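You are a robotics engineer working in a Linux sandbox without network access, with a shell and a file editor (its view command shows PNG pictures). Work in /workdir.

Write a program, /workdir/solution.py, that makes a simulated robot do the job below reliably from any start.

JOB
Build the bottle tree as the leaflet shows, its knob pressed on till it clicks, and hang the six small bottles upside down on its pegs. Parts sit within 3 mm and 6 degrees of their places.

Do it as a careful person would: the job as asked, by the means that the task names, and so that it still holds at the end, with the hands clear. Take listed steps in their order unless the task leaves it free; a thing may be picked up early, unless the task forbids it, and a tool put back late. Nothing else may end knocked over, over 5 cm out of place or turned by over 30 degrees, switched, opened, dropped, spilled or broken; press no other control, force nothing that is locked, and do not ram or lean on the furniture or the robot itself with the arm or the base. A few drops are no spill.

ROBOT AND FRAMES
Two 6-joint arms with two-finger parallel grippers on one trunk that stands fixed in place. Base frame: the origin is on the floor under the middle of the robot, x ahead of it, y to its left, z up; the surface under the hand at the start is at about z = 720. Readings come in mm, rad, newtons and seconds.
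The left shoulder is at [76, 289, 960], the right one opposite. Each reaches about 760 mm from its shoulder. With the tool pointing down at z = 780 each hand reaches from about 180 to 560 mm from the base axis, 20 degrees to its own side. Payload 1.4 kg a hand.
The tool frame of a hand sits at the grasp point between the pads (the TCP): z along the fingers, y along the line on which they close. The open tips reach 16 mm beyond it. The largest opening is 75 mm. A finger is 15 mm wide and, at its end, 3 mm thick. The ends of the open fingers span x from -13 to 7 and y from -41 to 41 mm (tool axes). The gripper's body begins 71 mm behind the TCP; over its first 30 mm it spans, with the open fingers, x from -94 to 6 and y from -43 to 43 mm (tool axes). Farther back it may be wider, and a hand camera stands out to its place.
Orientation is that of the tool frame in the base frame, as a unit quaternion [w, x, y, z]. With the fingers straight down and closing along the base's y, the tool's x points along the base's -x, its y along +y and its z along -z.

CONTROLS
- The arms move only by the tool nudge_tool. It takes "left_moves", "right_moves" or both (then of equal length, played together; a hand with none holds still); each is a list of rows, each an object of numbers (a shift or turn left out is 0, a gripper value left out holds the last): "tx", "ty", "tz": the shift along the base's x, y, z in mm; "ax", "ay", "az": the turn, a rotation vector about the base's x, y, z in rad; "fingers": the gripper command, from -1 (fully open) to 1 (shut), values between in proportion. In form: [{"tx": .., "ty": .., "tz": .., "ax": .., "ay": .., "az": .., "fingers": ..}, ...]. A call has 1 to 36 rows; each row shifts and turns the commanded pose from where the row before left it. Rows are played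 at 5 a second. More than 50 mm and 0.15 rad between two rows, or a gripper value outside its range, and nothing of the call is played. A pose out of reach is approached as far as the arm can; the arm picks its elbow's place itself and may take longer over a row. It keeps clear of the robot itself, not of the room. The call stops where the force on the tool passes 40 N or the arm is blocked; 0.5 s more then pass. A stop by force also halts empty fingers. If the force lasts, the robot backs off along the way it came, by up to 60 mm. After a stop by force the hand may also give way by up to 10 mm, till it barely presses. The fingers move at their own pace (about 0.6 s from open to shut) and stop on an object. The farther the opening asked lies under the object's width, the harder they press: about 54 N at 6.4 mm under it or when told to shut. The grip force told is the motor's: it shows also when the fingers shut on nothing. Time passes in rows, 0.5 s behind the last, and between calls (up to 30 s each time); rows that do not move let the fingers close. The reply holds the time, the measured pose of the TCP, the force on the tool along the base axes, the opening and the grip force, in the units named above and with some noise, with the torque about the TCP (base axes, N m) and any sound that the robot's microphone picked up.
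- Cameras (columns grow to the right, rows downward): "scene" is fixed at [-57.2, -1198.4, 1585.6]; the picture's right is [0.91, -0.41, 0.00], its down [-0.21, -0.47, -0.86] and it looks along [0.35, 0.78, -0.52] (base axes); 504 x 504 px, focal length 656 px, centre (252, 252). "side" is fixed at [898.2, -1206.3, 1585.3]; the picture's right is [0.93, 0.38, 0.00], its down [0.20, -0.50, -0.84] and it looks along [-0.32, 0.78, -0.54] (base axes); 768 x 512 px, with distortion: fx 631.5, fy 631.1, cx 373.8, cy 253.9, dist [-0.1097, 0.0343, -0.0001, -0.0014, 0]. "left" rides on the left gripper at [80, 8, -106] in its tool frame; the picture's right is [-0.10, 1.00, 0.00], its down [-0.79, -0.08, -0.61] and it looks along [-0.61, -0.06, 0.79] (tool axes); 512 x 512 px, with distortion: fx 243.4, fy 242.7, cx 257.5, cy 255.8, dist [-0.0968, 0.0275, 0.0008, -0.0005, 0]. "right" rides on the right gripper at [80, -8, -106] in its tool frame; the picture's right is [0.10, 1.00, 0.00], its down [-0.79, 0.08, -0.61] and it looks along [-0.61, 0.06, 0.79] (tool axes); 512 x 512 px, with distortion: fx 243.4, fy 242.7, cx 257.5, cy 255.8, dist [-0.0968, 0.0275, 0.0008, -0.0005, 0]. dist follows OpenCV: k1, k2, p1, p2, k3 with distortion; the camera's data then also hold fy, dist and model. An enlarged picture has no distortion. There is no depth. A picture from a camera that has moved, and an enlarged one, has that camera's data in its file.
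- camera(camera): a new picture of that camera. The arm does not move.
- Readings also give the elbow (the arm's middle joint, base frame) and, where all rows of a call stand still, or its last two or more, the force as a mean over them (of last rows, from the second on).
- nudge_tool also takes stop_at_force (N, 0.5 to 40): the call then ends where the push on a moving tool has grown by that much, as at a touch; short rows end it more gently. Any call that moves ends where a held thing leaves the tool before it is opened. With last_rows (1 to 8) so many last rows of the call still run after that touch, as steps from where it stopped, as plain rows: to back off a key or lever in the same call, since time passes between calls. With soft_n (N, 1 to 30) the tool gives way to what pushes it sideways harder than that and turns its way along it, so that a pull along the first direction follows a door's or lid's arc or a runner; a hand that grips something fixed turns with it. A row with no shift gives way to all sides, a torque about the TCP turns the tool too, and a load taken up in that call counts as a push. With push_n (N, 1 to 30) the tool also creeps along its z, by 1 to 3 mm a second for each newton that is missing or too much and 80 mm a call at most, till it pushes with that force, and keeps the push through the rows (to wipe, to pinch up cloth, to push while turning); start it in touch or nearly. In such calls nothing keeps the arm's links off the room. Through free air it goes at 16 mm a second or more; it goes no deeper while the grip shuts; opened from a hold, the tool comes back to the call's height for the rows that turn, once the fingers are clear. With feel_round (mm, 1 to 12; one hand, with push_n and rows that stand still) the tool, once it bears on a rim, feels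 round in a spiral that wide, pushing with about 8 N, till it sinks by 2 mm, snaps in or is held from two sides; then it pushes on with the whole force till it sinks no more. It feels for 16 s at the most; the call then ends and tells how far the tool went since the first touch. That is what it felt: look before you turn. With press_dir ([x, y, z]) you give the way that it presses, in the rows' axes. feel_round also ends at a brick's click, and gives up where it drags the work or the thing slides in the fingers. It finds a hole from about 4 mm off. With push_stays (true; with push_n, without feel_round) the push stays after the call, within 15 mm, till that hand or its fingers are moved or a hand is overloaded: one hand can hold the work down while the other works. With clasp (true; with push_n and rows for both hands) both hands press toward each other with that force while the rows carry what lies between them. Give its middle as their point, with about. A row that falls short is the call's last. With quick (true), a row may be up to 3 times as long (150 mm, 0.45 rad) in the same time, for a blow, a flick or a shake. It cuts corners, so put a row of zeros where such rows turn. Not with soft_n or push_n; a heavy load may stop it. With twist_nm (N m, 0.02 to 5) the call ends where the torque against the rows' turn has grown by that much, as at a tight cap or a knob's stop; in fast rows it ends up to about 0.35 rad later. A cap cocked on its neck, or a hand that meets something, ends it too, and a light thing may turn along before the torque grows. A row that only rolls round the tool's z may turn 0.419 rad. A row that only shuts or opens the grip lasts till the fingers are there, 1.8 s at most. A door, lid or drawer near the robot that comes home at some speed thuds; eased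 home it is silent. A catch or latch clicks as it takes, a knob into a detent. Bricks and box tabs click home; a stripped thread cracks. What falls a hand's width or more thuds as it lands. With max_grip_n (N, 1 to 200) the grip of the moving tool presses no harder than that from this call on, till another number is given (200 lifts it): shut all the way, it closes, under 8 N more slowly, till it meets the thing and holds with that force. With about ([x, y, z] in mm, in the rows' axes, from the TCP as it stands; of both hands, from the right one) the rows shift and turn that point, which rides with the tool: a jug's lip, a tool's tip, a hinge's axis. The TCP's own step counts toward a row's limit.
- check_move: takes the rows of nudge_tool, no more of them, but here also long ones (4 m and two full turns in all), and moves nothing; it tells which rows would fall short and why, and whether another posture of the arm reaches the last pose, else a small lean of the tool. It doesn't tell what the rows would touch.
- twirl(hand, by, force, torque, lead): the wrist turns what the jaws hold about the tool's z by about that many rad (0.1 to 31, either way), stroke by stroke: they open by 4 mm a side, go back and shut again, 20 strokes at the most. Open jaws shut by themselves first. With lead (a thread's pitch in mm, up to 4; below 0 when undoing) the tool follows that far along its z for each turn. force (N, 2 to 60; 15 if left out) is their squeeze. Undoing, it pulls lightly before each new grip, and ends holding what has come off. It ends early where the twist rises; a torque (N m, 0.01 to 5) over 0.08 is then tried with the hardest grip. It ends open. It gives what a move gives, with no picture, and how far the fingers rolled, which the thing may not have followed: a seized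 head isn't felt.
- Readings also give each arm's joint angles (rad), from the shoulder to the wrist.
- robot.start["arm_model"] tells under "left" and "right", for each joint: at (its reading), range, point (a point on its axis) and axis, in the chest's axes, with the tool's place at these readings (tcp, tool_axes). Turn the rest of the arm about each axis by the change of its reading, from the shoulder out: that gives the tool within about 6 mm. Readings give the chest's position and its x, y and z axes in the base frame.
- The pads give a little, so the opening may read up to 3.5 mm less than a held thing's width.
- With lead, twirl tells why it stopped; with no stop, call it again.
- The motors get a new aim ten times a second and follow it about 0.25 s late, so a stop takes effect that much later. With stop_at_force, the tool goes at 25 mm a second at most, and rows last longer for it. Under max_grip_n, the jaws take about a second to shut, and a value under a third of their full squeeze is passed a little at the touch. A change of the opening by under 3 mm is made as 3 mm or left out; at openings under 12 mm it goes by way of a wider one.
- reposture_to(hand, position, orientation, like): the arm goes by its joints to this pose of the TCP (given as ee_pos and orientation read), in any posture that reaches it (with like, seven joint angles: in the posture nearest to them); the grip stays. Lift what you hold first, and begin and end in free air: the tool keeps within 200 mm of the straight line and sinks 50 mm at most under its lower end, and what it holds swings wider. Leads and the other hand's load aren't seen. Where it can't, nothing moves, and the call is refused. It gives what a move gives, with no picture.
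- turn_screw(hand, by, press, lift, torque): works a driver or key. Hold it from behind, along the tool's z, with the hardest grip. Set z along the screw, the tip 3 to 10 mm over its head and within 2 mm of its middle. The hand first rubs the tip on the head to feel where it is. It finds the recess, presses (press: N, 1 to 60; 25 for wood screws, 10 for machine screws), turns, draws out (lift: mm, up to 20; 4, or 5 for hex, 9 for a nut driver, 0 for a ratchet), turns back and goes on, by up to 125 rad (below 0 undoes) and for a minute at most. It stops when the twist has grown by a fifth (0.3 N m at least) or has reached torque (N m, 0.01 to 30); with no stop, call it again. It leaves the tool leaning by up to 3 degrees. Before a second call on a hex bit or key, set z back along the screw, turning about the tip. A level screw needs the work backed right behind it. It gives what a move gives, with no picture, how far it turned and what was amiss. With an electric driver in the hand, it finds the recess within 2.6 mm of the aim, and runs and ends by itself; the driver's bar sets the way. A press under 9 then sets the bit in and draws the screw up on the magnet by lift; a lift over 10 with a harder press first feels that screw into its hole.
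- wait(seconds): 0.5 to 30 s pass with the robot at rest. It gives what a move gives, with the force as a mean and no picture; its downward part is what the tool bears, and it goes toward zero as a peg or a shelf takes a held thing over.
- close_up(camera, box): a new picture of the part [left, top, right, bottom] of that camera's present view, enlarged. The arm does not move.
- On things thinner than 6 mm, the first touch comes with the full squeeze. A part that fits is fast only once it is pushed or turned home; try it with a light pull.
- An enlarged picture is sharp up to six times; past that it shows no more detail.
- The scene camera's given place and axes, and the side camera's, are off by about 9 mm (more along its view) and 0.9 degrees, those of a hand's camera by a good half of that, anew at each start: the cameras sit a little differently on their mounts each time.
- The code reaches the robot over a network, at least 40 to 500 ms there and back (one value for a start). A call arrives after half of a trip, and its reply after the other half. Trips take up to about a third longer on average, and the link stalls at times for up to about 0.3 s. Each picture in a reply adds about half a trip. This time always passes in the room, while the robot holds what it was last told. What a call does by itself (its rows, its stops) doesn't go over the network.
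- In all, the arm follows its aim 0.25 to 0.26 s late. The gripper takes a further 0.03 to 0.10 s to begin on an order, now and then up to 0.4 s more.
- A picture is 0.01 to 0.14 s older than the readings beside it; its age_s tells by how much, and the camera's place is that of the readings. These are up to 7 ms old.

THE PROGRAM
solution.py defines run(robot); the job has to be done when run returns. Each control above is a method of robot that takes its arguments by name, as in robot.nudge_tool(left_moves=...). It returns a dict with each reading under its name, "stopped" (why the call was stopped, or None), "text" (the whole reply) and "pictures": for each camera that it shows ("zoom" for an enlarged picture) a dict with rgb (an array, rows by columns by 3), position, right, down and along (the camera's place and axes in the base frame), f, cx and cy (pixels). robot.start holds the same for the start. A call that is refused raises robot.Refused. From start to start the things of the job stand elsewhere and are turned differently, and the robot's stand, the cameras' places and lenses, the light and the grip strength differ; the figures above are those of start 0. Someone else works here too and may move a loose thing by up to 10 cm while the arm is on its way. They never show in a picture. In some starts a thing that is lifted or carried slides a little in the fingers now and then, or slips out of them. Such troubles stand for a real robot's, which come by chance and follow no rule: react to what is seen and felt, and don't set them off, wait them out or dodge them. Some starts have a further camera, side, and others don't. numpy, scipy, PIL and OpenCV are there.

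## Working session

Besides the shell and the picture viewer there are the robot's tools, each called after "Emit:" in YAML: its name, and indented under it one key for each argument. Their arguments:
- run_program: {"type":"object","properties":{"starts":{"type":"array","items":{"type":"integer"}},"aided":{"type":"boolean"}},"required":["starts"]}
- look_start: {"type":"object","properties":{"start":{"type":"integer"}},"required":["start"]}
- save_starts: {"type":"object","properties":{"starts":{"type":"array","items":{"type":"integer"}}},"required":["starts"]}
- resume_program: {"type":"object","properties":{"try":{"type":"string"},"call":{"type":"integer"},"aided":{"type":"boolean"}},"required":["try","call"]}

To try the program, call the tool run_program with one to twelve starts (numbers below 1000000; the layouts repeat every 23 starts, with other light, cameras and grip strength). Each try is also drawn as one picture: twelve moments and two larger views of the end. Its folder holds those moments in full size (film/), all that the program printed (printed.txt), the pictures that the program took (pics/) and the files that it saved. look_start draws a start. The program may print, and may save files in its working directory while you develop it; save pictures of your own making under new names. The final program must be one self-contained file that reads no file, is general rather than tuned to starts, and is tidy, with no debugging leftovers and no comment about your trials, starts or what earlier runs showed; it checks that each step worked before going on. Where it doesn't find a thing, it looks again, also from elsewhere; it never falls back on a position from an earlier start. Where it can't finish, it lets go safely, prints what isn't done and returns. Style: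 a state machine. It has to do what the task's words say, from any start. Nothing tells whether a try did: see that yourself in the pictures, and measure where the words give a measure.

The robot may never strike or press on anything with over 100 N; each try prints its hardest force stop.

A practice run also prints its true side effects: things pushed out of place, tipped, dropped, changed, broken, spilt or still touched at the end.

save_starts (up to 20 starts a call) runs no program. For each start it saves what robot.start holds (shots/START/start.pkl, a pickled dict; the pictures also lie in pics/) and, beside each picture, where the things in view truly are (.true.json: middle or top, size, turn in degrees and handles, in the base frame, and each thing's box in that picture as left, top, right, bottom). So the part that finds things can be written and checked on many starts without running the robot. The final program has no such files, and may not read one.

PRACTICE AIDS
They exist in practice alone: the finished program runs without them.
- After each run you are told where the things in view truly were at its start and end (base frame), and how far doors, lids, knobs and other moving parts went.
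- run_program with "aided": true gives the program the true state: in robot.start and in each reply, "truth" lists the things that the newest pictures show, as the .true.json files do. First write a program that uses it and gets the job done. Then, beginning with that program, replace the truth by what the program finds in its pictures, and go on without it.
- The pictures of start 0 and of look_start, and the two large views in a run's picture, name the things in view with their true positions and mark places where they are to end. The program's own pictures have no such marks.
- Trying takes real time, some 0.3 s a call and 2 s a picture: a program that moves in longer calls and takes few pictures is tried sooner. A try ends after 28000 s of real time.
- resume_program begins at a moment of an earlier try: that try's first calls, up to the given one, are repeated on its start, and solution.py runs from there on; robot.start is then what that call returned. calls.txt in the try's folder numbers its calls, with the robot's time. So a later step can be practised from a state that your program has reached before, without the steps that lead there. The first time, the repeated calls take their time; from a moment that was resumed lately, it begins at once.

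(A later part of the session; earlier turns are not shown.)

```bash
cd /workdir && cat src/7_planner.py
```

```text
# -------------------------------------------------------------------------------------- planning

@dataclass(eq=False)
class Hold:
    """A way to hold a part: the tool's pose in the part's frame, but for the part's symmetry.

    In a tight one the open fingers may bear on the floor, so that they sink to their place as they close.
    """
    grasp: np.ndarray
    width: float
    opening: float
    cost: float = 0.0
    tight: bool = False

    def lifted(self, tool):
        return tool @ shift(z=-BACK_OFF) if self.tight else shift(z=LIFT) @ tool


def grasp_at(height, lean, ahead=0.0, roll=0.0):
    """The part's axis runs so far ahead of the TCP, lean degrees from the fingers toward the camera."""
    return shift(z=height) @ spin(2, roll * DEG) @ spin(1, -lean * DEG) @ shift(z=-ahead)


@dataclass(eq=False)
class Kind:
    """How a part is handled.

    standing, fallen, fitting: the holds for taking it as it stands or lies, and for setting it in.
    tip: its frame that goes ahead, along -z; depth: how far it goes on; stays: from how far on
    it stays there by itself; slump: how it sinks when let go.
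    forces: the N that are tried in turn to press it home; twist: how far it is turned to and fro meanwhile.
    play: how far off it may sit across and along its seat, and by what tilt and turn.
    """
    shape: Shape
    mass: float
    standing: list
    fallen: list
    fitting: list
    tip: np.ndarray
    depth: float
    stays: float
    slump: np.ndarray
    forces: tuple
    twist: float
    play: tuple

    @property
    def spins(self):
        return spin(2, np.arange(0, 2 * np.pi - 0.01, self.shape.period or 15 * DEG))

    @property
    def rests(self):
        """The ways in which it can rest on the table, the best first."""
        return [HERE] * (self.shape is not PEG) + self.shape.falls

    @property
    def resting(self):
        """The holds that go with the best of them."""
        return self.fallen if self.shape is PEG else self.standing

    def makeshifts(self, random):
        """Holds on any stem and from any side, for a part that has fallen into a narrow place."""
        solids = self.shape.solids
        for stem in random.choice(solids[solids[:, 8] >= 7], 9600 // len(self.spins)):
            radius, half = stem[6], stem[8]
            frame = shift(*stem[:3]) @ spin(2, np.arctan2(stem[4], stem[3])) @ spin(1, np.arccos(stem[5]))
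            grasp = frame @ grasp_at(*random.uniform((3 - half, -180, 8, 0), (half - 3, 180, 8, 360)))
            fingers = carry_balls(grasp, hand_balls(2 * radius))
            if (distances(fingers[:, :3], solids) - fingers[:, 3]).min() > -1:
                apart = abs((grasp - self.fitting[0].grasp)[2] @ (0, 0, -BACK_OFF, 1))
                yield Hold(grasp, 2 * radius, 2.2 * radius + 9, 8 - apart / 50, tight=True)


FROM_ABOVE = ((-160, 0), (-175, 0), (-145, 0.3), (-130, 0.8), (-115, 2))
FROM_THE_SIDE = (65, -65, 90, -90, 115, -115)
BY_THE_TOP = [Hold(grasp_at(80, lean, 8, roll), 48, 63, cost)
              for lean, cost in FROM_ABOVE for roll in (0, -10, 10, 50, 60, 70)]
BY_THE_HEAD = [Hold(grasp_at(28, lean, 3), 40, 64, cost) for lean, cost in FROM_ABOVE]
BY_THE_END = [Hold(grasp_at(90, lean), 15, 39, cost) for lean, cost in ((-150, 0), (-135, 0), (-120, 0.8))]
KINDS = {kind.shape: kind for kind in (
    Kind(TIER, mass=0.14, standing=BY_THE_TOP, fitting=BY_THE_TOP,
         fallen=[Hold(grasp_at(16, lean, 6, roll), 48, 68) for lean in (*FROM_THE_SIDE, 35, -35) for roll in range(0, 120, 20)],
         tip=HERE, depth=20, stays=6.5, slump=HERE,
         forces=(5, 10, 17, 28), twist=1.5 * DEG, play=(0.25, 2, 0.006, 0.025)),
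    Kind(KNOB, mass=0.02, standing=BY_THE_HEAD, fitting=BY_THE_HEAD,
         fallen=[Hold(grasp_at(1, lean, 7), 30, 56) for lean in (0, 25, -25, 50, -50, 75, -75)],
         tip=HERE, depth=12, stays=6.5, slump=HERE,
         forces=(12, 22, 30, 37), twist=0, play=(0.15, 1, 0.004, 0.001)),
    Kind(PEG, mass=0.02, standing=BY_THE_END, fitting=BY_THE_END,
         fallen=[Hold(grasp_at(height, lean, 8), 15, 31, tight=True) for height in (35, 15) for lean in FROM_THE_SIDE],
         tip=HERE, depth=SOCKET_DEPTH, stays=6.5, slump=HERE,
         forces=(5, 8, 11, 14, 18, 23, 28), twist=14 * DEG, play=(0.15, 6, 0.008, 0.001)),
    Kind(BOTTLE, mass=0.17,
         standing=[Hold(grasp_at(*grasp), 26, 52, cost) for *grasp, cost in (
             (132, -135, 0, 0), (132, -150, 0, 0.3), (132, -120, 0, 0.3), (132, -105, 6, 1), (132, -95, 8, 2),
             (143, -93, 11, 5))],
         fallen=[Hold(grasp_at(128, lean), 26, 52, 1) for lean in (90, 115)],
         fitting=[Hold(grasp_at(32, lean), 53, OPEN, cost) for lean, cost in ((30, 0), (45, 0), (60, 0.8))],
         tip=shift(z=BOTTLE_LENGTH) @ FLIP, depth=PEG_LENGTH - SOCKET_DEPTH, stays=62,
         slump=shift(-1.1, 0, 1) @ spin(1, 6 * DEG), forces=(3, 5), twist=5 * DEG, play=(0.7, 1.5, 0.02, 0.001)))}

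TURNING_HOLDS = [Hold(grasp_at(84, lean, 8, roll), 48, 61, cost) for lean, cost in (*FROM_ABOVE, (-138, 0.5))
                 for roll in range(0, 360, 60) for roll in (roll - 15, roll - 7, roll, roll + 7, roll + 15)]


@dataclass(eq=False)
class Seat:
    """A place on the tree: where the tip of its part ends, in the frame of the owner."""
    kind: Kind
    owner: Body
    frame: np.ndarray
    part: Body = None


@dataclass
class Pick:
    hand: str
    part: Body
    hold: Hold
    grasp: np.ndarray


@dataclass
class Fitting:
    """turn: by how much the tree has to be turned first; frame: the seat's, spun as the tip will be."""
    hand: str
    hold: Hold
    seat: Seat
    turn: float
    frame: np.ndarray

    def sitting(self, out):
        """The pose, in the seat's owner, of the part when it is let go so far out."""
        frame, kind = self.seat.frame, self.seat.kind
        return frame @ shift(z=out) @ kind.slump @ inverse(frame) @ self.frame @ inverse(kind.tip)


BACK_OFF, STAND_OFF, LIFT = 70.0, 30.0, 55.0
TRAVEL_MARGIN, LEAST_MARGIN, HAND_GAP = 28.0, 3.0, 6.0
NO_BALLS = np.zeros((1, 4))
MAST = np.array([[10, 0, 1000, 0, 0, 1, 90, 0, 600]], float)
PLATFORM_FRONT, PLATFORM_TOP, LEAFLET_FRONT, LEAFLET_TOP = 160.0, 910.0, 735.0, 1060.0
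RESTS = [(300, 330, 1020, -25, 60, 0), (270, 400, 1050, -30, 55, 0), (240, 540, 1060, -5, 45, 0)]
CAMERA = np.array([80.0, 0.0, -106.0])
TREE_RADIUS, HANDY_COLUMN, TABLE_FRONT = 175.0, 520.0, 260.0
EASY_REACH, FULL_REACH, REACH_DOUBT = 735.0, 764.0, 40.0
GLASS_HEIGHTS, PART_HEIGHTS = (300.0, 350.0), (420.0,)
NOTHING = (np.inf, None)


def stance(hand, x, y, z, yaw, pitch, roll):
    """Joint angles for a pose given for the left hand, in degrees, and mirrored for the right."""
    side = SIDE[hand]
    return joints_for(hand, shift(x, side * y, z) @ spin(2, side * yaw * DEG) @ spin(1, pitch * DEG)
                      @ spin(0, side * roll * DEG) @ pose(TOOL[:3, :3]))[0]


def part_balls(shape):
    """Balls that about fill a part."""
    balls = []
    for x, y, z, *axis, radius, _, half in shape.solids:
        centre, axis = np.array([x, y, z]), np.array(axis)
        size = min(radius, half)
        balls += [(*centre + along * axis, size)
                  for along in np.linspace(size - half, half - size, int(2 * (half - size) / size) + 1)]
        if radius > 10:
            across = unit(np.cross(axis, (0.6, 0.8, 0)))
            balls += [(*centre + end * (half - 3) * axis
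                       + (radius - 3) * (np.cos(angle) * across + np.sin(angle) * np.cross(axis, across)), 3)
                      for end in (-1, 1) for angle in np.arange(6) * 60 * DEG]
    return np.array(balls)


def sight_line(target, radius):
    """Balls along the hand camera's line of sight toward a point of the tool frame."""
    return np.c_[CAMERA + np.outer(np.linspace(0.2, 0.9, 14), target - CAMERA), np.full(14, radius)]


def ball_gaps(balls, others):
    """Distance of each ball's centre from the nearest of the other balls."""
    a, b = balls[..., :3], np.swapaxes(others[..., :3], -1, -2)
    square = (a ** 2).sum(-1, keepdims=True) - 2 * a @ b + (b ** 2).sum(-2, keepdims=True)
    return (np.sqrt(np.abs(square)) - others[..., None, :, 3]).min(-1)


def least(options):
    return min(options, key=lambda option: option[0], default=NOTHING)


def cheapest(costs, clearance_of, tries=600):
    """The total cost and index of the best candidate that keeps clear; narrow gaps cost extra."""
    best = NOTHING
    for flat in np.argsort(costs, axis=None)[:tries]:
        index = np.unravel_index(flat, costs.shape)
        if costs[index] + 0.1 >= best[0]:
            break
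        gap = clearance_of(*index)
        if gap > LEAST_MARGIN:
            best = least([best, (costs[index] + 5 * np.exp(-gap / 6), index)])
    return best


class Planner:
    """Chooses grasps, turns of the tree and ways, in the true joint angles of the belief."""

    def __init__(self, belief, foot):
        self.belief, self.foot = belief, foot
        self.random = np.random.default_rng(0)
        self.failed, self.came_by = [], {hand: np.zeros((0, 6)) for hand in SIDE}

    def turned(self, angle):
        """The motion of the tree when it is turned about its column."""
        middle = pose(place=self.belief.pose(self.foot)[:3, 3])
        return middle @ spin(2, angle) @ inverse(middle)

    def leeway(self, way, far, *without):
        """A small shift that takes the tree up to so far in a direction, as far as there is room for it."""
        column = self.belief.pose(self.foot)[:3, 3] + 15 * UP
        shifts = np.array(sorted(((x, y, 0.0) for x in range(-48, 49, 8) for y in range(-36, 37, 12)), key=norm))
        shifts = shifts[shifts[:, 0] >= min(TABLE_FRONT + TRAY - column[0], 0)]
        room = distances(column + shifts, self.solids(*self.belief.riders(self.foot), *without))
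        costs = (far - shifts @ way).clip(0) + 0.3 * norm(shifts)
        return shifts[np.where(room >= min(room[0], TREE_RADIUS), costs, np.inf).argmin()]

    def solids(self, *without, motion=HERE):
        """All that is in the way, after a motion of the tree."""
        belief = self.belief
        return np.vstack([MAST] + [
            carry_solids((motion if belief.rides_on(body, self.foot) else HERE) @ belief.pose(body), body.shape.solids)
            for body in belief.things() if body not in without])

    def loaded_hand(self, hand, opening):
        part = self.belief.held(hand)
        return np.vstack([hand_balls(opening), *([carry_balls(part.local, part_balls(part.shape))] if part else [])])

    def rest(self, hand):
        """Where an idle arm waits: clear of all that the tree can sweep, and with a view of it."""
        sweep = np.array([[*carry(self.belief.pose(self.foot), 160 * UP), *UP, TREE_RADIUS, 0, 160]])
        for place in RESTS:
            q = stance(hand, *place)
            balls = arm_balls(hand, q, self.loaded_hand(hand, OPEN))
            if (distances(balls[:, :3], sweep) - balls[:, 3]).min() > 45:
                break
        return q

    def resting_balls(self, hand):
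        return arm_balls(hand, self.rest(hand), hand_balls(OPEN))

    @staticmethod
    def clearance(hand, q, tool_balls, solids, other_arm, far=LEAFLET_FRONT):
        """The narrowest gap around an arm; far is how far ahead it may reach, short of the leaflet."""
        balls = arm_balls(hand, q, tool_balls)
        x, z = balls[..., 0], balls[..., 2]
        links = balls.shape[-2] - len(tool_balls)
        fingertips = balls[..., 3] < 2.5
        gaps = np.minimum.reduce([distances(balls[..., :3], solids), z - TABLE + 4 * fingertips,
                                  np.maximum(x - PLATFORM_FRONT, z - PLATFORM_TOP),
                                  np.maximum(far - x, z - LEAFLET_TOP) + TRAVEL_MARGIN,
                                  ball_gaps(balls, other_arm) - HAND_GAP]) - balls[..., 3]
        gaps[..., :links] -= 10
        tool = balls[..., links:, :]
        outer = tool[..., tool_balls[:, 0] > 30, :]
        return np.concatenate([gaps, ball_gaps(tool, SHOULDER_BALLS) - tool[..., 3],
                               ball_gaps(outer, balls[..., :links - 3, :]) - outer[..., 3] + 15], -1).min(-1)

    def effort(self, hand, poses):
        """Joint angles for rows of tool poses, and how awkward the worst pose of each row is."""
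        q, room = joints_for(hand, poses)
        read = q - self.belief.errors[hand][:6]
        room = np.minimum(room, np.minimum(read - JOINT_LOW, JOINT_HIGH - read).min(-1))
        cost = 5 * np.exp(-room.clip(0) / 0.15) + 0.6 * q[..., 4] ** 2 + 0.15 * q[..., 5] ** 2
        return q, np.where(room > 0.07, cost, np.inf).max(-1)

    def pick(self, hand, parts, hold):
        """The best way for a hand to take one of the parts in this hold.

        A part that seems just out of the nearer hand's reach is worth a closer look, so it counts as just in reach.
        """
        belief, spins = self.belief, KINDS[parts[0].shape].spins
        places = np.array([belief.pose(part) for part in parts])
        out = (places[:, :3, 3] - SHOULDER[hand]) * LEVEL
        beyond = (norm(out) - FULL_REACH).clip(0, REACH_DOUBT) * (SIDE[hand] * places[:, 1, 3] > 0)
        places[:, :3, 3] -= unit(out) * beyond[:, None]
        grasps = (places[:, None] @ spins @ hold.grasp)[:, :, None]
        q, costs = self.effort(hand, np.concatenate(
            [grasps @ shift(z=-BACK_OFF * np.array([1, 0.5, 0.2, 0.09 * hold.tight])), hold.lifted(grasps)], 2))
        costs += hold.cost + norm(places[:, None, :2, 3] - belief.pose(self.foot)[:2, 3]) / 150
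        costs += np.array([[3 * self.failed.count((hand, part, hold))] for part in parts])
        costs[hold.tight & (grasps[:, :, 0, 2, 2] > -0.45)] = np.inf
        if np.isinf(costs).all():
            return NOTHING
        solids, others = self.solids(), [self.solids(part) for part in parts]
        balls, other_arm = hand_balls(hold.opening), self.resting_balls(OTHER[hand])
        sight = sight_line(BACK_OFF * UP, 0)[:, :3]

        def gap(k, s):
            far = max(LEAFLET_FRONT, places[k, 0, 3] + 45)
            view = distances(carry(grasps[k, s, 0] @ shift(z=-BACK_OFF), sight), others[k]).min()
            return min(self.clearance(hand, q[k, s, :4], balls, solids, other_arm, far).min(),
                       self.clearance(hand, q[k, s, 4], balls, others[k], other_arm, far), max(view, LEAST_MARGIN + 0.1))

        cost, index = cheapest(costs, gap)
        return (cost, Pick(hand, parts[index[0]], hold, spins[index[1]] @ hold.grasp)) if index else NOTHING

    def spot(self, body):
        """Where the middle of a thing is, seen from above."""
        return carry(self.belief.pose(body), body.shape.middle * UP) * LEVEL

    def elbow_room(self, part):
        """How far from the tree's column an arm can stay on its way to a part."""
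        return max(pass_by(shoulder * LEVEL, self.spot(part)[None], self.spot(self.foot)).item()
                   for shoulder in SHOULDER.values())

    def outlying(self):
        """A bottle at the edge of reach, if there is one, and then those that the arm has to pass over."""
        bottles = self.belief.things(BOTTLE)
        for spot in map(self.spot, bottles):
            shoulder = LEVEL * SHOULDER['left' if spot[1] > 0 else 'right']
            if norm(spot - shoulder) > EASY_REACH:
                passed = [bottle for bottle in bottles if pass_by(shoulder, spot[None], self.spot(bottle)) < 85]
                return sorted(passed, key=lambda bottle: norm(self.spot(bottle) - spot))
        return []

    def is_upright(self, part):
        return self.belief.pose(part)[2, 2] > 0.9

    def touches_tray(self, part):
        return norm(carry(self.belief.relation(self.foot, part)[0], part.shape.corners)[:, :2]).min() < TRAY + 15

    def picks(self, groups):
        """For the first group of parts that has any: the best pick of each hand and hold, cheapest first."""
        kind = KINDS[groups[0][0].shape]
        attempts = [(parts, self.is_upright(parts[0])) for parts in groups]
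        for parts, as_usual in attempts + [(parts, False) for parts, upright in attempts if upright]:
            holds = kind.standing if as_usual else dict.fromkeys(
                [*kind.standing, *kind.fitting, *kind.fallen, *kind.makeshifts(self.random)])
            found = [self.pick(hand, parts, hold) for hand in SIDE for hold in holds]
            if least(found)[1]:
                return sorted((option for option in found if option[1]), key=lambda option: option[0])
        return []

    def order(self, parts):
        """The parts in groups, first those that get harder to reach as the tree grows."""
        if parts[0].shape is BOTTLE:
            return [[part] for part in sorted(parts, key=self.elbow_room)]
        nested = [part for part in parts if part.parent]
        return sorted([nested] * bool(nested) + [[part] for part in parts if not part.parent],
                      key=lambda group: not self.touches_tray(group[0]))

    def fitting(self, hand, hold, grasp, part, seats, turns):
        """The best way to set a part, held so, on one of the seats, after one of the turns."""
        kind = seats[0].kind
        frames = np.array([seat.frame @ kind.spins for seat in seats])
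        owners = np.array([self.belief.pose(seat.owner) for seat in seats])
        tips = self.turned(turns)[:, None, None] @ (owners[:, None] @ frames)
        tip_to_tool = inverse(kind.tip) @ grasp
        outs = shift(z=np.array([kind.depth + STAND_OFF, kind.depth, kind.depth / 2, 0, 0]))
        backs = shift(z=-BACK_OFF * np.array([0, 0, 0, 0, 1]))
        q, costs = self.effort(hand, tips[..., None, :, :] @ (outs @ tip_to_tool @ backs))
        costs += ((turns != 0) * (6 if part.parent in SIDE else 2.5) + 1.2 * np.abs(turns))[:, None, None]
        balls, other_arm = hand_balls(hold.opening), self.resting_balls(OTHER[hand])
        sight = sight_line(inverse(tip_to_tool)[:3, 3], -4)[:-3]
        solids = {}

        def gap(t, k, s):
            if t not in solids:
                solids[t] = self.solids(part, motion=self.turned(turns[t]))
            return min(self.clearance(hand, q[t, k, s], balls, solids[t], other_arm).min(),
                       self.clearance(hand, q[t, k, s, 1], np.vstack([balls, sight]), solids[t], other_arm))

        cost, index = cheapest(costs, gap)
        return (cost, Fitting(hand, hold, seats[index[1]], turns[index[0]], frames[index[1:]])) if index else NOTHING

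    def route(self, picks, seats, turns):
        """The easiest pick and fitting that go together, directly or by a hand-over, if there are any."""
        options = {}
        for cost, pick in picks:
            ways = [(pick.hand, pick.hold, pick.grasp)]
            if pick.hold not in seats[0].kind.fitting:
                cost += 3
                ways = [(OTHER[pick.hand], hold, hold.grasp) for hold in seats[0].kind.fitting]
            for hand, hold, grasp in ways:
                if (hand, hold) not in options and cost < least(options.values())[0]:
                    more, fitting = self.fitting(hand, hold, grasp, pick.part, seats, turns)
                    options[hand, hold] = cost + more + hold.cost, (pick, fitting)
        cost, plan = least(options.values())
        return plan if cost < np.inf else (picks[0][1], None)

    def turning(self, tier, angle, aside):
        """The grasp on the tier that gets the tree farthest toward a turn and shift, and its motions; or None."""
        holds, options = TURNING_HOLDS, []
        shares = np.array([1, 0.75, 0.5, 0.34, 0.2])
        stages = np.outer(shares, np.linspace(0, 1, 6))
        motions = pose(place=stages[..., None] * aside) @ self.turned(stages * angle)
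        grasps = np.array([hold.grasp for hold in holds])
        tools = motions[:, None] @ (self.belief.pose(tier) @ grasps)[:, None]
        tools = np.concatenate([tools, tools[:, :, [0, 0, 5, 5]] @ shift(z=-BACK_OFF * np.array([1, 0.5, 0.5, 1]))], 2)
        balls, solids = hand_balls(holds[0].opening), {}
        for hand in [hand for hand in SIDE if not self.belief.held(hand)]:
            other_arm = self.resting_balls(OTHER[hand])
            q, costs = self.effort(hand, tools)
            costs += np.array([hold.cost for hold in holds]) + 5 / shares[:, None]

            def gap(k, g):
                gaps = []
                for step, poses in ((0, [0, 6, 7]), (2, [2]), (3, [3]), (5, [5, 8, 9])):
                    if (k, step) not in solids:
                        solids[k, step] = self.solids(motion=motions[k, step])
                    gaps.append(self.clearance(hand, q[k, g, poses], balls, solids[k, step], other_arm).min())
                    if gaps[-1] < LEAST_MARGIN:
                        break
                return min(gaps)

            cost, index = cheapest(costs, gap)
            if index:
                options.append((cost, (Pick(hand, tier, holds[index[1]], grasps[index[1]]), motions[index[0], 1:])))
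        return least(options)[1]

    def free_spot(self, pick, rest):
        """A pose on the table for the part in a hand, well clear of other things and easy to take from."""
        hand, part, kind = pick.hand, pick.part, KINDS[pick.part.shape]
        x, y, yaw = self.random.uniform((370, -520, 0), (560, 400, 2 * np.pi), (500, 3)).T
        spots, solids = shift(x, y, TABLE) @ spin(2, yaw), self.solids(part)
        room = distances(spots[:, :3, 3] + 15 * UP, solids) - norm(carry(rest, part.shape.corners)[:, :2]).max()
        spots, room = spots[room > 30], room[room > 30]
        places = spots[:, None] @ rest @ kind.spins
        tools = (shift(z=4 * pick.hold.tight) @ places @ inverse(part.local))[:, :, None]
        q, costs = self.effort(hand, np.concatenate([tools, tools @ shift(z=-BACK_OFF), shift(z=LIFT) @ tools], 2))
        taker = hand if part.shape is BOTTLE else OTHER[hand]
        retaking = [self.effort(taker, (places @ hold.grasp)[:, :, None])[1].min(1) + hold.cost
                    for hold in (kind.standing if rest is HERE else kind.fallen[:12])]
        apart, carried = (norm(spots[:, :3, 3] * LEVEL - self.spot(body)) for body in (self.foot, part))
        costs += (np.min(retaking, 0).clip(max=20) - room.clip(max=100) / 25 - apart.clip(max=300) / 50
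                  + carried / 200)[:, None]
        balls, other_arm = hand_balls(pick.hold.opening), self.resting_balls(OTHER[hand])
        index = cheapest(costs, lambda k, s: self.clearance(hand, q[k, s], balls, solids, other_arm).min())[1]
        return places[index] if index else None

    def meeting(self, pick, wanted):
        """Joint angles for the hand that holds a part, and the pick by which the other takes it; or None."""
        giver, taker, part, kind = pick.hand, OTHER[pick.hand], pick.part, KINDS[pick.part.shape]
        giving_hand, taking_hand = hand_balls(pick.hold.opening), hand_balls(wanted.opening)
        beside = carry_balls(part.local @ kind.spins @ wanted.grasp, taking_hand)
        clash = (ball_gaps(beside, giving_hand) - beside[..., 3]).min(1) < HAND_GAP + LEAST_MARGIN
        if clash.all():
            return None
        x, y, z, *angles = self.random.uniform((340, -250, 880, 50, 20, 0), (540, 250, 1150, 150, 110, 360), (700, 6)).T
        yaw, tilt, turn = np.array(angles) * DEG
        by_its_top = inverse(part.local)[2, 3] > wanted.grasp[2, 3]
        held = (shift(x, y, z) @ spin(2, SIDE[giver] * yaw) @ spin(1, tilt) @ spin(2, turn)
                @ (HERE if by_its_top else FLIP) @ shift(z=-part.shape.middle[2]))[:, None] @ kind.spins
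        backs = shift(z=-BACK_OFF * np.array([0, 0.5, 1]))
        solids, loaded = self.solids(part), self.loaded_hand(giver, pick.hold.opening)

        def in_the_open(hand, tools):
            q, costs = self.effort(hand, tools[:, :, None] @ backs)
            wrists = carry(tools[np.isfinite(costs)], -WRIST_TO_TCP + backs[:, :3, 3])
            costs[np.isfinite(costs)] += np.where(distances(wrists, solids).min(-1) > 55, 0, np.inf)
            return q, costs

        given, giving = in_the_open(giver, held @ inverse(part.local))
        taken, taking = in_the_open(taker, held @ wanted.grasp)
        column = self.belief.pose(self.foot)[:3, 3] - SHOULDER[giver]
        bearing = np.arctan2(column[1], column[0])
        giving += 9 * ((given[..., 0, 0] - bearing) * np.sign(bearing - self.belief.joints[giver][0])).clip(0)
        costs = giving[:, :, None] + taking[:, None] + (((z - TABLE) / 280) ** 5 - 1.5 * np.cos(tilt))[:, None, None]
        costs[:, [np.roll(clash, g) for g in range(len(clash))]] = np.inf
        costs += costs > costs.min((1, 2), keepdims=True) + 0.02

        def gap(k, g, t):
            giving_arm = arm_balls(giver, given[k, g, 0], giving_hand)
            taking_arm = arm_balls(taker, taken[k, t, 0], taking_hand)
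            return min(self.clearance(giver, given[k, g], loaded, solids, self.resting_balls(taker)).min() - 20,
                       self.clearance(taker, taken[k, t], taking_hand, solids, NO_BALLS).min() - 15,
                       self.clearance(taker, taken[k, t], taking_hand, MAST, giving_arm).min(),
                       self.clearance(giver, given[k, g], giving_hand, MAST, taking_arm).min())

        index = cheapest(costs, gap, 300)[1]
        if index:
            k, g, t = index
            return given[k, g, 0], Pick(taker, part, wanted, kind.spins[t - g] @ wanted.grasp)

    def other_arm(self, hand):
        other = OTHER[hand]
        return arm_balls(other, self.belief.joints[other], hand_balls(self.belief.postures[other].opening))

    def allows(self, hand, poses, opening, margin):
        """Which of the tool poses a hand can take as things stand."""
        q, costs = self.effort(hand, poses[..., None, :, :])
        gaps = self.clearance(hand, q[..., 0, :], hand_balls(opening), self.solids(self.belief.held(hand)), self.other_arm(hand))
        return np.isfinite(costs) & (gaps > margin)

    def way(self, hand, goal, opening):
        """Corners of a path to the goal. If there is room, a part stays over the table, and glass stays low."""
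        part = self.belief.held(hand)
        heights = () if part is None else GLASS_HEIGHTS if part.shape is BOTTLE else PART_HEIGHTS
        limits = [(TABLE_FRONT + 35, TABLE + height, (1, 1, 0.8)) for height in heights]
        for front, ceiling, shares in (*limits, (-np.inf, np.inf, (1, 1, 1, 0.7, 0.5))):
            corners = self.way_within(hand, goal, opening, front, ceiling, TRAVEL_MARGIN * np.array(shares))
            if corners is not None:
                self.came_by[hand] = corners[:-1]
                return corners
        raise Setback(f'there is no free way for the {hand} arm')

    def way_within(self, hand, goal, opening, front, ceiling, margins):
        """A path that keeps its load within bounds and keeps a margin, wherever its ends allow that."""
        part = self.belief.held(hand)
        balls, solids, other_arm = self.loaded_hand(hand, opening), self.solids(part), self.other_arm(hand)
        ends = np.array([self.belief.joints[hand], goal])
        end_balls = arm_balls(hand, ends, balls)
        far = max(LEAFLET_FRONT, end_balls[..., 0].max() + 10)
        end_gaps = self.clearance(hand, ends, balls, solids, other_arm, far)
        marks = np.array([(0, 0, 0, 0), (88, 0, -117, 0), (-90, 0, -60, 0)], float)

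        def apart(a, b):
            return norm(arm_balls(hand, a, marks)[..., :3] - arm_balls(hand, b, marks)[..., :3]).max(-1)

        def load_at(q):
            middle = tool_pose(hand, q) @ (part.local @ shift(z=part.shape.middle[2]) if part else HERE)
            return middle[..., 0, 3], middle[..., 2, 3]

        def in_bounds(q):
            (x, z), (end_x, end_z) = load_at(q), load_at(ends)
            return (x > min(front, end_x.min() - 12)) & (z < max(ceiling, end_z.max() + 12))

        def is_clear(q, margin):
            needed = np.minimum(margin, (end_gaps - 2.5 + 0.12 * apart(q[:, None], ends)).min(1))
            return self.clearance(hand, q, balls, solids, other_arm, far) >= needed

        tools = tool_pose(hand, ends)[:, None]
        eased = np.concatenate([shift(z=np.array([50, 110, 190])) @ tools, tools @ shift(z=np.array([-50, -110])),
                                shift(x=np.array([-60, -120]), z=90) @ tools], 1).reshape(-1, 4, 4)
        nodes, blocked = np.vstack([ends, self.came_by[hand]]), set()
        for margin in margins:
            q, room = joints_for(hand, eased)
            nodes = np.vstack([nodes, q[(room > 0.08) & in_bounds(q) & is_clear(q, margin)][:25]])
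            costs = apart(nodes[:, None], nodes) + 60 * norm(nodes[:, None] - nodes) + 25
            costs[~in_bounds((nodes[:, None] + nodes) / 2)] = np.inf
            passed = set()
            for edge in blocked if margin == TRAVEL_MARGIN else ():
                costs[edge] = costs[edge[::-1]] = np.inf
            for _ in range(150):
                lengths, previous = dijkstra(costs, indices=1, return_predecessors=True)
                if np.isinf(lengths[0]):
                    break
                route = [0]
                while route[-1] != 1:
                    route.append(previous[route[-1]])
                for edge in zip(route, route[1:]):
                    line = np.linspace(*nodes[list(edge)], int(costs[edge] / 18) + 2)
                    if edge not in passed and not is_clear(line, margin).all():
                        costs[edge] = costs[edge[::-1]] = np.inf
                        blocked.add(edge)
                        break
                    passed.add(edge)
                else:
                    return nodes[route]
            between = ends[0] + self.random.uniform(size=(100, 1)) * (ends[1] - ends[0])
            eased = (shift(*self.random.uniform((-150, -80, -20), (30, 80, 230), (100, 3)).T)
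                     @ tool_pose(hand, between + self.random.normal(0, 0.15, (100, 6))))
        return None
```

```bash
cd /workdir && cat src/8_job.py
```

```text
# ------------------------------------------------------------------------------------------ job

FIRST_LOOKOUTS = [(270, 190, 1060, -30, 78, 0), (330, 250, 1030, -45, 45, -30), (350, 350, 1050, 10, 68, 0)]
MORE_LOOKOUTS = [(430, 200, 1090, -10, 58, 0), (420, 450, 1050, 25, 60, 0), (300, 420, 1030, 45, 80, 0)]
ENTRY_GAP, ENTRY_DEPTH = 7.0, 6.5
HOME, NEARLY_HOME, IN_LINE, BESIDE = 1.0, 2.2, 6.0, 11.0
PATIENCE, MOST_TURNS, MOST_GATHERED = 10, 8, 4


class Job:
    """The state machine. Each state is a method that returns the next one."""

    def __init__(self, robot):
        self.arms = Arms(robot)
        self.belief = self.arms.belief
        self.eyes = Eyes(robot, self.arms)
        self.foot, self.holder, self.tier = [self.new_body(shape) for shape in (FOOT, HOLDER, TIER)]
        self.bottles = [self.new_body(BOTTLE) for _ in range(6)]
        self.knob = self.new_body(KNOB)
        self.pegs = [self.new_body(PEG) for _ in HOLES]
        self.planner = Planner(self.belief, self.foot)
        self.motion = Motion(self.arms, self.planner)
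        self.steps = {'the upper tier': [Seat(KINDS[TIER], self.foot, shift(z=COLUMN_TOP - 0.5) @ spin(2, 60 * DEG))],
                      'the knob': [Seat(KINDS[KNOB], self.tier, shift(z=TIER_TOP))]}
        for name, shape, depth in (('pegs', PEG, SOCKET_DEPTH), ('bottles', BOTTLE, 0)):
            for level, owner, sockets in (('lower', self.foot, FOOT_SOCKETS), ('upper', self.tier, TIER_SOCKETS)):
                self.steps[f'the {level} {name}'] = [Seat(KINDS[shape], owner, socket @ shift(z=-depth))
                                                     for socket in sockets]
        self.sought = [self.foot, self.holder, self.tier, *self.bottles, self.knob]
        self.views, self.ways_out, self.setbacks = [], {}, []
        self.turns = self.gathered = 0
        self.pick = self.fitting = self.barred = None
        self.unchecked = False

    def new_body(self, shape):
        return self.belief.add(shape, HERE, np.eye(6))

    def run(self):
        state = self.begin
        while state:
            state = self.step(state)

    def step(self, state):
        try:
            return state()
        except Setback as setback:
            self.setbacks += [str(setback)] * setback.weight
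            return self.recover if len(self.setbacks) < PATIENCE else self.give_up

    # What the states share.

    @property
    def part(self):
        return self.pick.part

    @property
    def seats(self):
        return [seat for step in self.steps.values() for seat in step]

    def lineage(self, body):
        return self.lineage(body.parent) + [body] if isinstance(body, Body) else []

    def doubt(self, *bodies):
        """These things, and what they stand on, have to be looked for."""
        doubted = {*self.sought, *(link for body in bodies for link in self.lineage(body))}
        self.sought = [body for body in self.belief.bodies if body in doubted]

    def expect(self, hand, *bodies):
        """Makes sure that things are in their places: by a hand's camera, or else by all of them."""
        fits, views = self.eyes.look(hand, *bodies), []
        for body in bodies:
            if body not in fits or fits[body].quality < GOOD_FIT or fits[body].surprise > 25:
                views, trouble = views or self.eyes.all_round(), f'the {body.shape.name} is not where it was'
                if not self.is_there(body, views, lenient=self.setbacks.count(trouble) > 1):
                    self.doubt(body)
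                    raise Setback(trouble)

    def is_there(self, body, views, lenient=False):
        """A part that no camera can see is taken to be there if what it sits on is."""
        seen = self.eyes.confirm(body, views, lenient)
        return self.is_there(body.parent, views) if seen is None and isinstance(body.parent, Body) else seen

    def take(self, pick):
        """Goes to a part and closes the fingers on it."""
        hand, part, motion, belief = pick.hand, pick.part, self.motion, self.belief

        def tool_at(back):
            return belief.pose(part) @ pick.grasp @ shift(z=-np.asarray(back, float))

        def expect_within(distance):
            before = tool_at(0)
            self.expect(hand, part)
            if norm((tool_at(0) - before)[:3, 3]) > distance:
                raise Setback(f'the {part.shape.name} has moved')

        motion.travel(hand, motion.joints(hand, tool_at(BACK_OFF)), pick.hold.opening)
        expect_within(20)
        self.ways_out[hand] = tool_at(BACK_OFF), pick.hold.opening
        short = 17 * (pick.hold.tight or joints_for(hand, tool_at(0))[1] < 0.15)
        motion.sweep(hand, tool_at([55, 25, short]), CAREFUL)
        fits = self.eyes.look_closely(hand, part, part.shape.solids[0, 6] + 10, self.lineage(part))
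        if part in fits and (fits[part].quality < FAIR_FIT or fits[part].surprise > 45):
            expect_within(6)
        motion.trim(hand, tool_at(short), HERE, np.array([0.5, 1, 0.5, 30, 15, 30]), 1.5)
        if short:
            motion.slide(hand, tool_at(0), SLOW, free=False)
        if norm((tool_at(0) - belief.pose(hand))[:3, 3]) > (12 if short else 9):
            raise Setback(f'the fingers do not get round the {part.shape.name}')
        self.arms[hand].set_fingers(0)
        if abs(self.arms[hand].opening - pick.hold.width + 1) > 4:
            self.doubt(part)
            raise Setback(f'the fingers missed the {part.shape.name}')

    def seize(self, pick):
        """The part now moves with the hand, whose pads have centred the round stem that they hold."""
        belief, hand, part = self.belief, pick.hand, pick.part
        self.pick = pick
        belief.attach(part, hand)
        self.arms[hand].load = KINDS[part.shape].mass
        to_part = adjoint(inverse(part.local))
        belief.loosen(part, to_part @ spread(0.7, 2, 0.7, 0.04, 0.015, 0.04) @ to_part.T)
        stem = min(carry_solids(part.local, part.shape.solids),
                   key=lambda solid: abs(2 * solid[6] - pick.hold.width) + 0.2 * norm(solid[:3]))
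        level = unit(stem[3:6] * (1, 0, 1))
        levelled = pose_of_step(np.r_[0, 0, 0, np.cross(stem[3:6], level)])
        T = shift(y=-carry(levelled, stem[:3])[1]) @ levelled @ part.local
        rows = np.array([[0, 1 / 0.4, 0, 0, 0, 0], [0, 0, 0, *np.cross(level, (0, 1, 0)) / 0.01]]) @ adjoint(T)
        belief.fuse(hand, part, T, rows.T @ rows)

    def leave(self, hand):
        """Takes a hand out of a narrow place by its way out, which may begin with opening."""
        goal, opening = self.ways_out[hand]
        if opening:
            self.arms[hand].load = 0.0
            self.arms[hand].relax()
            self.arms[hand].set_fingers(opening)
        del self.ways_out[hand]
        self.motion.slide(hand, goal, CAREFUL, free=False)

    def let_go(self, hand, opening):
        self.ways_out[hand] = self.belief.pose(hand) @ shift(z=-BACK_OFF), opening
        self.leave(hand)

    def move_tree(self, angle, aside):
        """Turns and shifts the tree on the table, by its tier; tells whether a free hand could."""
        belief, motion = self.belief, self.motion
        if not (plan := self.planner.turning(self.tier, angle, aside)):
            return False
        pick, motions = plan
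        hand, planned = pick.hand, belief.pose(self.foot)[:3, 3]
        motion.park(OTHER[hand])
        self.take(pick)
        before, since = belief.pose(hand), shift(*belief.pose(self.foot)[:3, 3] - planned)
        try:
            motion.sweep(hand, shift(z=-2) @ since @ motions @ inverse(since) @ before, (18.0, 0.1), free=False)
            self.arms[hand].relax()
        finally:
            moved = belief.pose(hand) @ inverse(before)
            middle = carry(moved @ belief.pose(self.tier), TIER_TOP * UP)
            self.foot.local = shift(*middle[:2], TABLE) @ spin(2, yaw_of(self.foot.local) + yaw_of(moved))
            belief.loosen(self.foot, table_doubt(FOOT, self.foot.local, 3, 0.06))
            self.ways_out[hand] = belief.pose(hand) @ shift(z=-BACK_OFF), pick.hold.opening
        self.leave(hand)
        self.expect(hand, self.foot)
        return True

    def seat_at(self, out):
        """Where the tip of the part belongs when it is so far out of its seat."""
        return self.belief.pose(self.fitting.seat.owner) @ self.fitting.frame @ shift(z=out)

    def tip(self):
        return self.part.local @ self.fitting.seat.kind.tip

    def tool_at(self, out):
        return self.seat_at(out) @ inverse(self.tip())

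    def miss(self):
        """The step from the seat to the tip of the part."""
        return step_of_pose(inverse(self.seat_at(0)) @ self.belief.pose(self.part.parent) @ self.tip())

    def landmarks(self):
        return [body for body in self.belief.riders(self.foot) if not is_hung(body)]

    def target(self):
        """What the part goes onto: for a bottle that is a peg, else the owner of its seat."""
        if self.part.shape is not BOTTLE:
            return self.fitting.seat.owner
        return min(self.belief.things(PEG), key=lambda peg: norm((self.belief.pose(peg) - self.seat_at(-SOCKET_DEPTH))[:3, 3]))

    def look_at_entry(self, all_round=False):
        hand = self.pick.hand
        points = carry(self.seat_at(self.fitting.seat.kind.depth), np.outer((-30, 45), UP))
        cameras = [OTHER[hand], *self.eyes.fixed] * all_round + [hand]
        views = [view for camera in cameras if (view := self.eyes.close_up(camera, points, 25))]
        self.eyes.settle(self.part, views)
        for view in views:
            self.eyes.observe(view, self.landmarks() + [self.part])
        return views

    def jostled(self, by=0.0):
        """The tree stands loose and its tier has play, so both give way to what is set on them."""
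        self.belief.loosen(self.foot, table_doubt(FOOT, self.foot.local, 1.2 + 0.7 * by, 0.015 + by / 200))
        if self.tier.parent is self.foot:
            across, _, tilt, turn = KINDS[TIER].play
            middle = min(self.seats[0].frame @ KINDS[TIER].spins, key=lambda T: np.abs(T - self.tier.local).sum())
            self.belief.rattle(self.tier, middle, [across, across, 2 * across, tilt, tilt, turn])

    def watch(self, all_round=False):
        """The miss after the part has touched the tree; a wide one is looked at from all sides."""
        self.jostled(norm(self.miss()[:2]))
        self.belief.loosen(self.part, grip_doubt(self.part, 0.3, 0.008))
        self.look_at_entry(all_round)
        if norm(self.miss()[:2]) > IN_LINE and not all_round:
            return self.watch(all_round=True)
        return self.miss()

    def is_on_seat(self, least):
        """Whether the part in the hand has gone so far onto its seat."""
        return (self.fitting and self.part.parent == self.fitting.hand and norm(self.miss()[:2]) < BESIDE
                and -10 < self.miss()[2] < self.fitting.seat.kind.depth - least)

    def would_stay(self):
        """Such a part is never pulled back, since that could take the tree along."""
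        return self.fitting and self.is_on_seat(self.fitting.seat.kind.stays)

    def clicked(self):
        return self.pick and self.part is self.knob and 'snap' in self.arms.heard

    def undone(self):
        return [name for name, step in self.steps.items() if not all(seat.part for seat in step)]

    # The states that find things.

    def begin(self):
        """Gathers pictures from high over the table."""
        for lookout in FIRST_LOOKOUTS:
            for hand, arm in self.arms.items():
                if arm.aim_known:
                    self.views.append(self.eyes.picture(hand))
                    arm.follow(paced(hand, [arm.q, stance(hand, *lookout)], BRISK))
                else:
                    arm.jump_to(stance(hand, *lookout))
        for view in self.views[:2]:
            self.eyes.match_fingers(view)
        return self.survey

    def survey(self):
        """Seeks what is missing, from one place after another."""
        eyes, views = self.eyes, self.views
        self.views = []
        for lookout in (None, *MORE_LOOKOUTS, *FIRST_LOOKOUTS):
            hands = [hand for hand in SIDE if lookout is None or self.go_to_lookout(hand, lookout)]
            views = [eyes.picture(camera) for camera in eyes.fixed] + [
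                view for view in views if view.camera in SIDE] + [eyes.picture(hand) for hand in hands]
            self.sought = [body for body in self.sought if not self.locate(body, views)]
            if not self.sought:
                break
        for body in self.sought:
            self.lose(body)
        self.sought = []
        eyes.drop_blind(views)
        return self.choose

    def go_to_lookout(self, hand, lookout):
        q = stance(hand, *lookout)
        if self.belief.held(hand) or not self.planner.allows(hand, tool_pose(hand, q), OPEN, TRAVEL_MARGIN):
            return False
        self.motion.travel(hand, q)
        return True

    def locate(self, body, views):
        if (body.known and self.is_there(body, views)) or body.parent in SIDE:
            body.misses = 0
            return True
        nests = [(self.holder, hole) for hole in HOLES if body.shape is PEG and self.holder.known]
        if not self.eyes.find(body, views, nests, may_lie=self.pick and body.shape in KINDS):
            return False
        self.unseat(body)
        if body is self.holder and not self.belief.things(PEG):
            for peg, hole in zip(self.pegs, HOLES):
                self.belief.put(peg, body, hole, NEST_DOUBT)
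        return True

    def unseat(self, body):
        for seat in self.seats:
            if seat.part is body:
                seat.part = None

    def lose(self, body):
        self.unseat(body)
        body.known, body.parent = False, None

    # The states that do the work.

    def choose(self):
        """Decides what comes next, in the order of the leaflet."""
        belief, planner = self.belief, self.planner
        in_hand = self.pick and self.part.parent in SIDE
        if self.eyes.fixed and not in_hand:
            self.eyes.look(self.eyes.fixed[0])
        self.doubt(*(body for body in belief.things() if body.misses > 1 and body.parent not in SIDE))
        if self.sought:
            return self.survey
        if self.unchecked and self.fitting.seat.part:
            return self.check
        self.unchecked = False
        if not self.undone():
            return self.inspect
        seats = [seat for seat in self.steps[self.undone()[0]] if not seat.part]
        shape, tree = seats[0].kind.shape, belief.riders(self.foot)
        parts = [body for body in belief.things(shape) if body not in tree]
        if in_hand and self.part not in parts:
            return self.put_down
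        if not parts or not self.foot.known:
            self.doubt(*(body for body in belief.bodies if body.shape and not body.known))
            raise Setback(f'the {(shape if self.foot.known else FOOT).name} is not to be seen', weight=5)
        if in_hand:
            picks = [(0, replace(self.pick, grasp=inverse(self.part.local)))]
        elif shape is TIER and self.gathered < MOST_GATHERED and planner.outlying():
            return self.gather
        elif not (picks := planner.picks(planner.order(parts))):
            self.barred = parts[0]
            return self.make_room
        may_turn = self.tier in tree and self.turns < MOST_TURNS
        self.pick, self.fitting = planner.route(picks, seats, np.arange(-180, 181, 15) * DEG if may_turn else np.zeros(1))
        if self.fitting and self.fitting.turn and (in_hand or not planner.touches_tray(self.part)):
            return self.turn
        if not in_hand:
            return self.fetch
        if not self.fitting:
            return self.put_down
        return self.approach if self.fitting.hand == self.pick.hand else self.hand_over

    def gather(self):
        """Before the tree grows in the way, brings in a bottle at the edge of reach, or one that bars it."""
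        self.gathered += 1
        picks = self.planner.picks([[bottle] for bottle in self.planner.outlying()])
        if not picks:
            return self.choose
        self.pick = picks[0][1]
        return self.fetch

    def turn(self):
        """Turns the tree to bring a seat within reach, and draws a far tree nearer."""
        self.turns += 1
        if self.part.parent in SIDE:
            self.motion.park(self.part.parent)
        if self.move_tree(self.fitting.turn, self.planner.leeway((-1, 0, 0), self.foot.local[0, 3] - HANDY_COLUMN)):
            return self.choose
        if self.part.parent in SIDE:
            return self.put_down
        raise Setback('there is no way to turn the tree')

    def make_room(self):
        """Moves the tree away from a part that has fallen where neither hand can take it."""
        away = self.planner.spot(self.foot) - self.planner.spot(self.barred)
        self.doubt(self.barred)
        if self.tier.parent is self.foot and norm(away) < 2 * TREE_RADIUS:
            self.move_tree((20 if norm(away) > TRAY else 60) * DEG, self.planner.leeway(unit(away), 45, self.barred))
        raise Setback(f'neither hand can take the {self.barred.shape.name}', weight=2)

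    def fetch(self):
        hand = self.pick.hand
        self.motion.park(OTHER[hand])
        self.planner.failed.append((hand, self.part, self.pick.hold))
        self.take(self.pick)
        self.planner.failed.clear()
        self.seize(self.pick)
        self.ways_out[hand] = self.pick.hold.lifted(self.belief.pose(hand)), None
        self.leave(hand)
        return self.choose

    def hand_over(self):
        """A part changes hands if it cannot be set in as it was taken, as a bottle held by its neck."""
        return self.choose if self.pass_on([self.fitting.hold, *self.fitting.seat.kind.fitting]) else self.put_down

    def pass_on(self, holds):
        """Gives the part to the other hand, in the first of the holds that there is room for."""
        giver, opening = self.pick.hand, self.pick.hold.opening
        for q, pick in filter(None, (self.planner.meeting(self.pick, hold) for hold in holds)):
            self.motion.park(pick.hand)
            self.motion.travel(giver, q)
            self.take(pick)
            self.seize(pick)
            del self.ways_out[pick.hand]
            self.let_go(giver, opening)
            return True
        return False

    def approach(self):
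        """Brings the part before its seat, and looks at the two from all sides."""
        hand, kind, motion = self.pick.hand, self.fitting.seat.kind, self.motion
        motion.park(OTHER[hand])
        motion.travel(hand, motion.joints(hand, self.tool_at(kind.depth + STAND_OFF)))
        self.expect(hand, self.fitting.seat.owner, self.part)
        if norm(self.miss()[:2]) > 25:
            raise Setback(f'the tree or the {kind.shape.name} has moved')
        self.ways_out[hand] = self.tool_at(kind.depth + STAND_OFF), None
        motion.slide(hand, self.tool_at(kind.depth + 12), SLOW)
        fits = self.eyes.fits(self.target(), self.look_at_entry(all_round=True))
        if fits and max(fit.quality for _, fit, _ in fits) < FAIR_FIT:
            self.belief.loosen(self.foot, table_doubt(FOOT, self.foot.local, 5, 0.2))
            self.doubt(self.target())
            raise Setback(f'the {self.target().shape.name} is not where it was')
        self.arms.heard = ''
        return self.enter

    def enter(self):
        """Aims the part and pecks at the seat till it finds its way in; a drift that repeats is allowed for."""
        hand, kind, motion = self.pick.hand, self.fitting.seat.kind, self.motion
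        weights = np.array([1, 1, 0.3, 35, 35, 25 if kind.shape.period else 5])

        def move_tip(out, aside=(0, 0)):
            tool, goal = self.belief.pose(hand), self.seat_at(out) @ shift(*aside)
            motion.slide(hand, shift(*(goal - tool @ self.tip())[:3, 3]) @ tool, SLOW, free=False)

        drifts = [np.zeros(2)]
        for peck in range(5):
            for _ in range(2):
                motion.trim(hand, self.seat_at(kind.depth + ENTRY_GAP), self.tip(), weights, 0.9)
                self.look_at_entry()
                if norm(self.miss()[:2]) < 1.2:
                    break
            aside = -np.median(drifts, 0).clip(-IN_LINE, IN_LINE) * (peck > 1)
            move_tip(kind.depth - ENTRY_DEPTH, aside)
            miss = self.watch()
            if miss[2] < kind.depth - 2.5 and norm(miss[:2]) < IN_LINE:
                return self.feed
            drifts.append(miss[:2] - aside)
            move_tip(kind.depth + 12)
            self.watch(all_round=True)
        raise Setback(f'the {kind.shape.name} does not go onto its seat')

    def feed(self):
        """Moves the part along its seat in growing strides, for as long as it goes freely."""
        goal, stride = self.fitting.seat.kind.depth - ENTRY_DEPTH, 5
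        while goal > 0 and (miss := self.miss())[2] < goal + 1.8 and norm(miss[:2]) < 4:
            goal = max(miss[2] - stride, -1)
            self.motion.slide(self.pick.hand, self.tool_at(goal), SLOW if stride < 20 else CAREFUL, free=False)
            stride = min(2 * stride, 30)
        return self.press

    def press(self):
        """Presses the part home, harder each time that it does not give.

        Twisting eases a tight fit, and a force steeper than the seat keeps the tree from sliding.
        """
        hand, kind = self.pick.hand, self.fitting.seat.kind
        forces, out, gain = list(kind.forces), self.miss()[2], 0.0
        while forces:
            rows = np.arange(1, 21 if out > NEARLY_HOME and kind.twist else 11)
            twists = spin(2, kind.twist * (out > HOME) * np.sin(rows * np.pi / 5))
            tips = self.seat_at((out - rows / len(rows) * np.clip(gain, 1, max(5, kind.depth / 5))).clip(-1))
            roomy = self.planner.allows(hand, tips @ twists @ inverse(self.tip()), self.pick.hold.width, LEAST_MARGIN)
            twists[~roomy] = HERE
            self.motion.press(hand, tips @ twists @ inverse(self.tip()), self.tip(),
                              -forces[0] * unit(tips[0, :3, 2] + 0.7 * UP))
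            if self.clicked():
                return self.release
            miss = self.watch()
            out, gain = miss[2], out - miss[2]
            if norm(miss[:2]) > (IN_LINE if out > kind.depth else BESIDE):
                break
            if self.part is not self.knob and gain < 3 and out < (HOME if gain > 0.5 else NEARLY_HOME):
                return self.release
            if gain < 3:
                del forces[0]
        if self.would_stay():
            return self.release
        raise Setback(f'the {kind.shape.name} does not go home')

    def release(self):
        seat, part = self.fitting.seat, self.part
        across, along, tilt, turn = seat.kind.play
        local = self.fitting.sitting(0 if part.shape is BOTTLE else max(self.miss()[2], 0))
        self.pick.grasp = inverse(part.local)
        self.jostled()
        to_part = adjoint(seat.kind.tip)
        self.belief.put(part, seat.owner, local, to_part @ spread(across, across, along, tilt, tilt, turn) @ to_part.T)
        seat.part, self.unchecked = part, True
        self.let_go(self.pick.hand, self.pick.hold.opening)
        return self.check

    def check(self):
        """Sees that the part sits home by itself."""
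        hand, part = self.pick.hand, self.part
        self.expect(hand, part)
        if part is self.knob and not self.clicked():
            return self.regrip
        if part.shape in (TIER, PEG):
            for camera in (OTHER[hand], hand):
                self.eyes.look_closely(camera, part, 35, self.landmarks())
            if self.miss()[2] > NEARLY_HOME:
                return self.regrip
        self.setbacks, self.turns, self.unchecked = [], 0, False
        return self.choose

    def regrip(self):
        self.setbacks += [f'the {self.part.shape.name} stands proud of its seat'] * 2
        if len(self.setbacks) >= PATIENCE:
            self.unseat(self.part)
            return self.give_up
        self.take(self.pick)
        self.unseat(self.part)
        self.seize(self.pick)
        self.ways_out[self.pick.hand] = self.tool_at(self.fitting.seat.kind.depth + STAND_OFF), None
        return self.press

    def put_down(self):
        """Leaves the part on the table, where either hand can take it anew."""
        self.setbacks.append(f'the {self.part.shape.name} cannot be brought to its place')
        self.set_down()
        self.expect(self.pick.hand, self.part)
        return self.choose if len(self.setbacks) < PATIENCE else self.give_up

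    def set_down(self):
        part, motion, kind = self.part, self.motion, KINDS[self.part.shape]
        if self.pick.hold in kind.fitting and self.pick.hold not in kind.resting:
            self.pass_on(kind.resting)
        spots = (self.planner.free_spot(self.pick, rest) for rest in (*kind.rests, *shift(z=12) @ part.shape.falls))
        hand, place = self.pick.hand, next((spot for spot in spots if spot is not None), None)
        if place is None:
            raise Setback(f'there is no room to put the {part.shape.name} down')
        motion.park(OTHER[hand])
        motion.travel(hand, motion.joints(hand, shift(z=LIFT) @ place @ inverse(part.local)))
        self.eyes.look(hand, part)
        self.ways_out[hand] = self.belief.pose(hand), None
        motion.slide(hand, shift(z=-2) @ place @ inverse(part.local), SLOW, free=False)
        self.belief.put(part, None, place, table_doubt(part.shape, place, 4, 0.05))
        self.let_go(hand, self.pick.hold.opening)

    # The states that end a setback, or the job.

    def recover(self):
        """Sees what the hands still hold, and gets them into the open."""
        for arm in self.arms.values():
            if not arm.aim_known:
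                arm.jump_to(arm.q)
        if self.pick and self.part.parent in SIDE:
            slipped = self.arms[self.pick.hand].opening < 0.45 * self.pick.hold.width
            if self.is_on_seat(0) and (slipped or self.clicked()):
                return self.release
            if self.would_stay():
                return self.press
            if slipped:
                self.arms[self.pick.hand].load = 0.0
                self.lose(self.part)
                self.doubt(self.part, *(body for body in self.belief.things() if body.parent is None))
        for hand in list(self.ways_out):
            self.leave(hand)
        return self.choose

    def inspect(self):
        """A last look from all sides, with the hands clear."""
        for hand in SIDE:
            self.motion.park(hand)
        views, parts = self.eyes.all_round(), (self.foot, self.tier, self.knob, *self.bottles)
        self.doubt(*(part for part in parts if not self.is_there(part, views, lenient=bool(self.setbacks))))
        if self.sought:
            raise Setback('a part is no longer on the tree', weight=3)
        print('The bottle tree is built and the six bottles hang on it.')

    def give_up(self):
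        """Lets go where nothing can fall, and tells what is missing."""
        print(f'Not done: {", ".join(self.undone()) or "the last check"}; {self.setbacks[-1]}.')
        for _ in range(3):
            try:
                if self.recover() in (self.release, self.press):
                    self.release()
                if self.pick and self.part.parent in SIDE:
                    self.set_down()
                for hand in SIDE:
                    self.motion.park(hand)
                return
            except Setback as setback:
                print(f'While letting go: {setback}.')


def run(robot):
    Job(robot).run()
```

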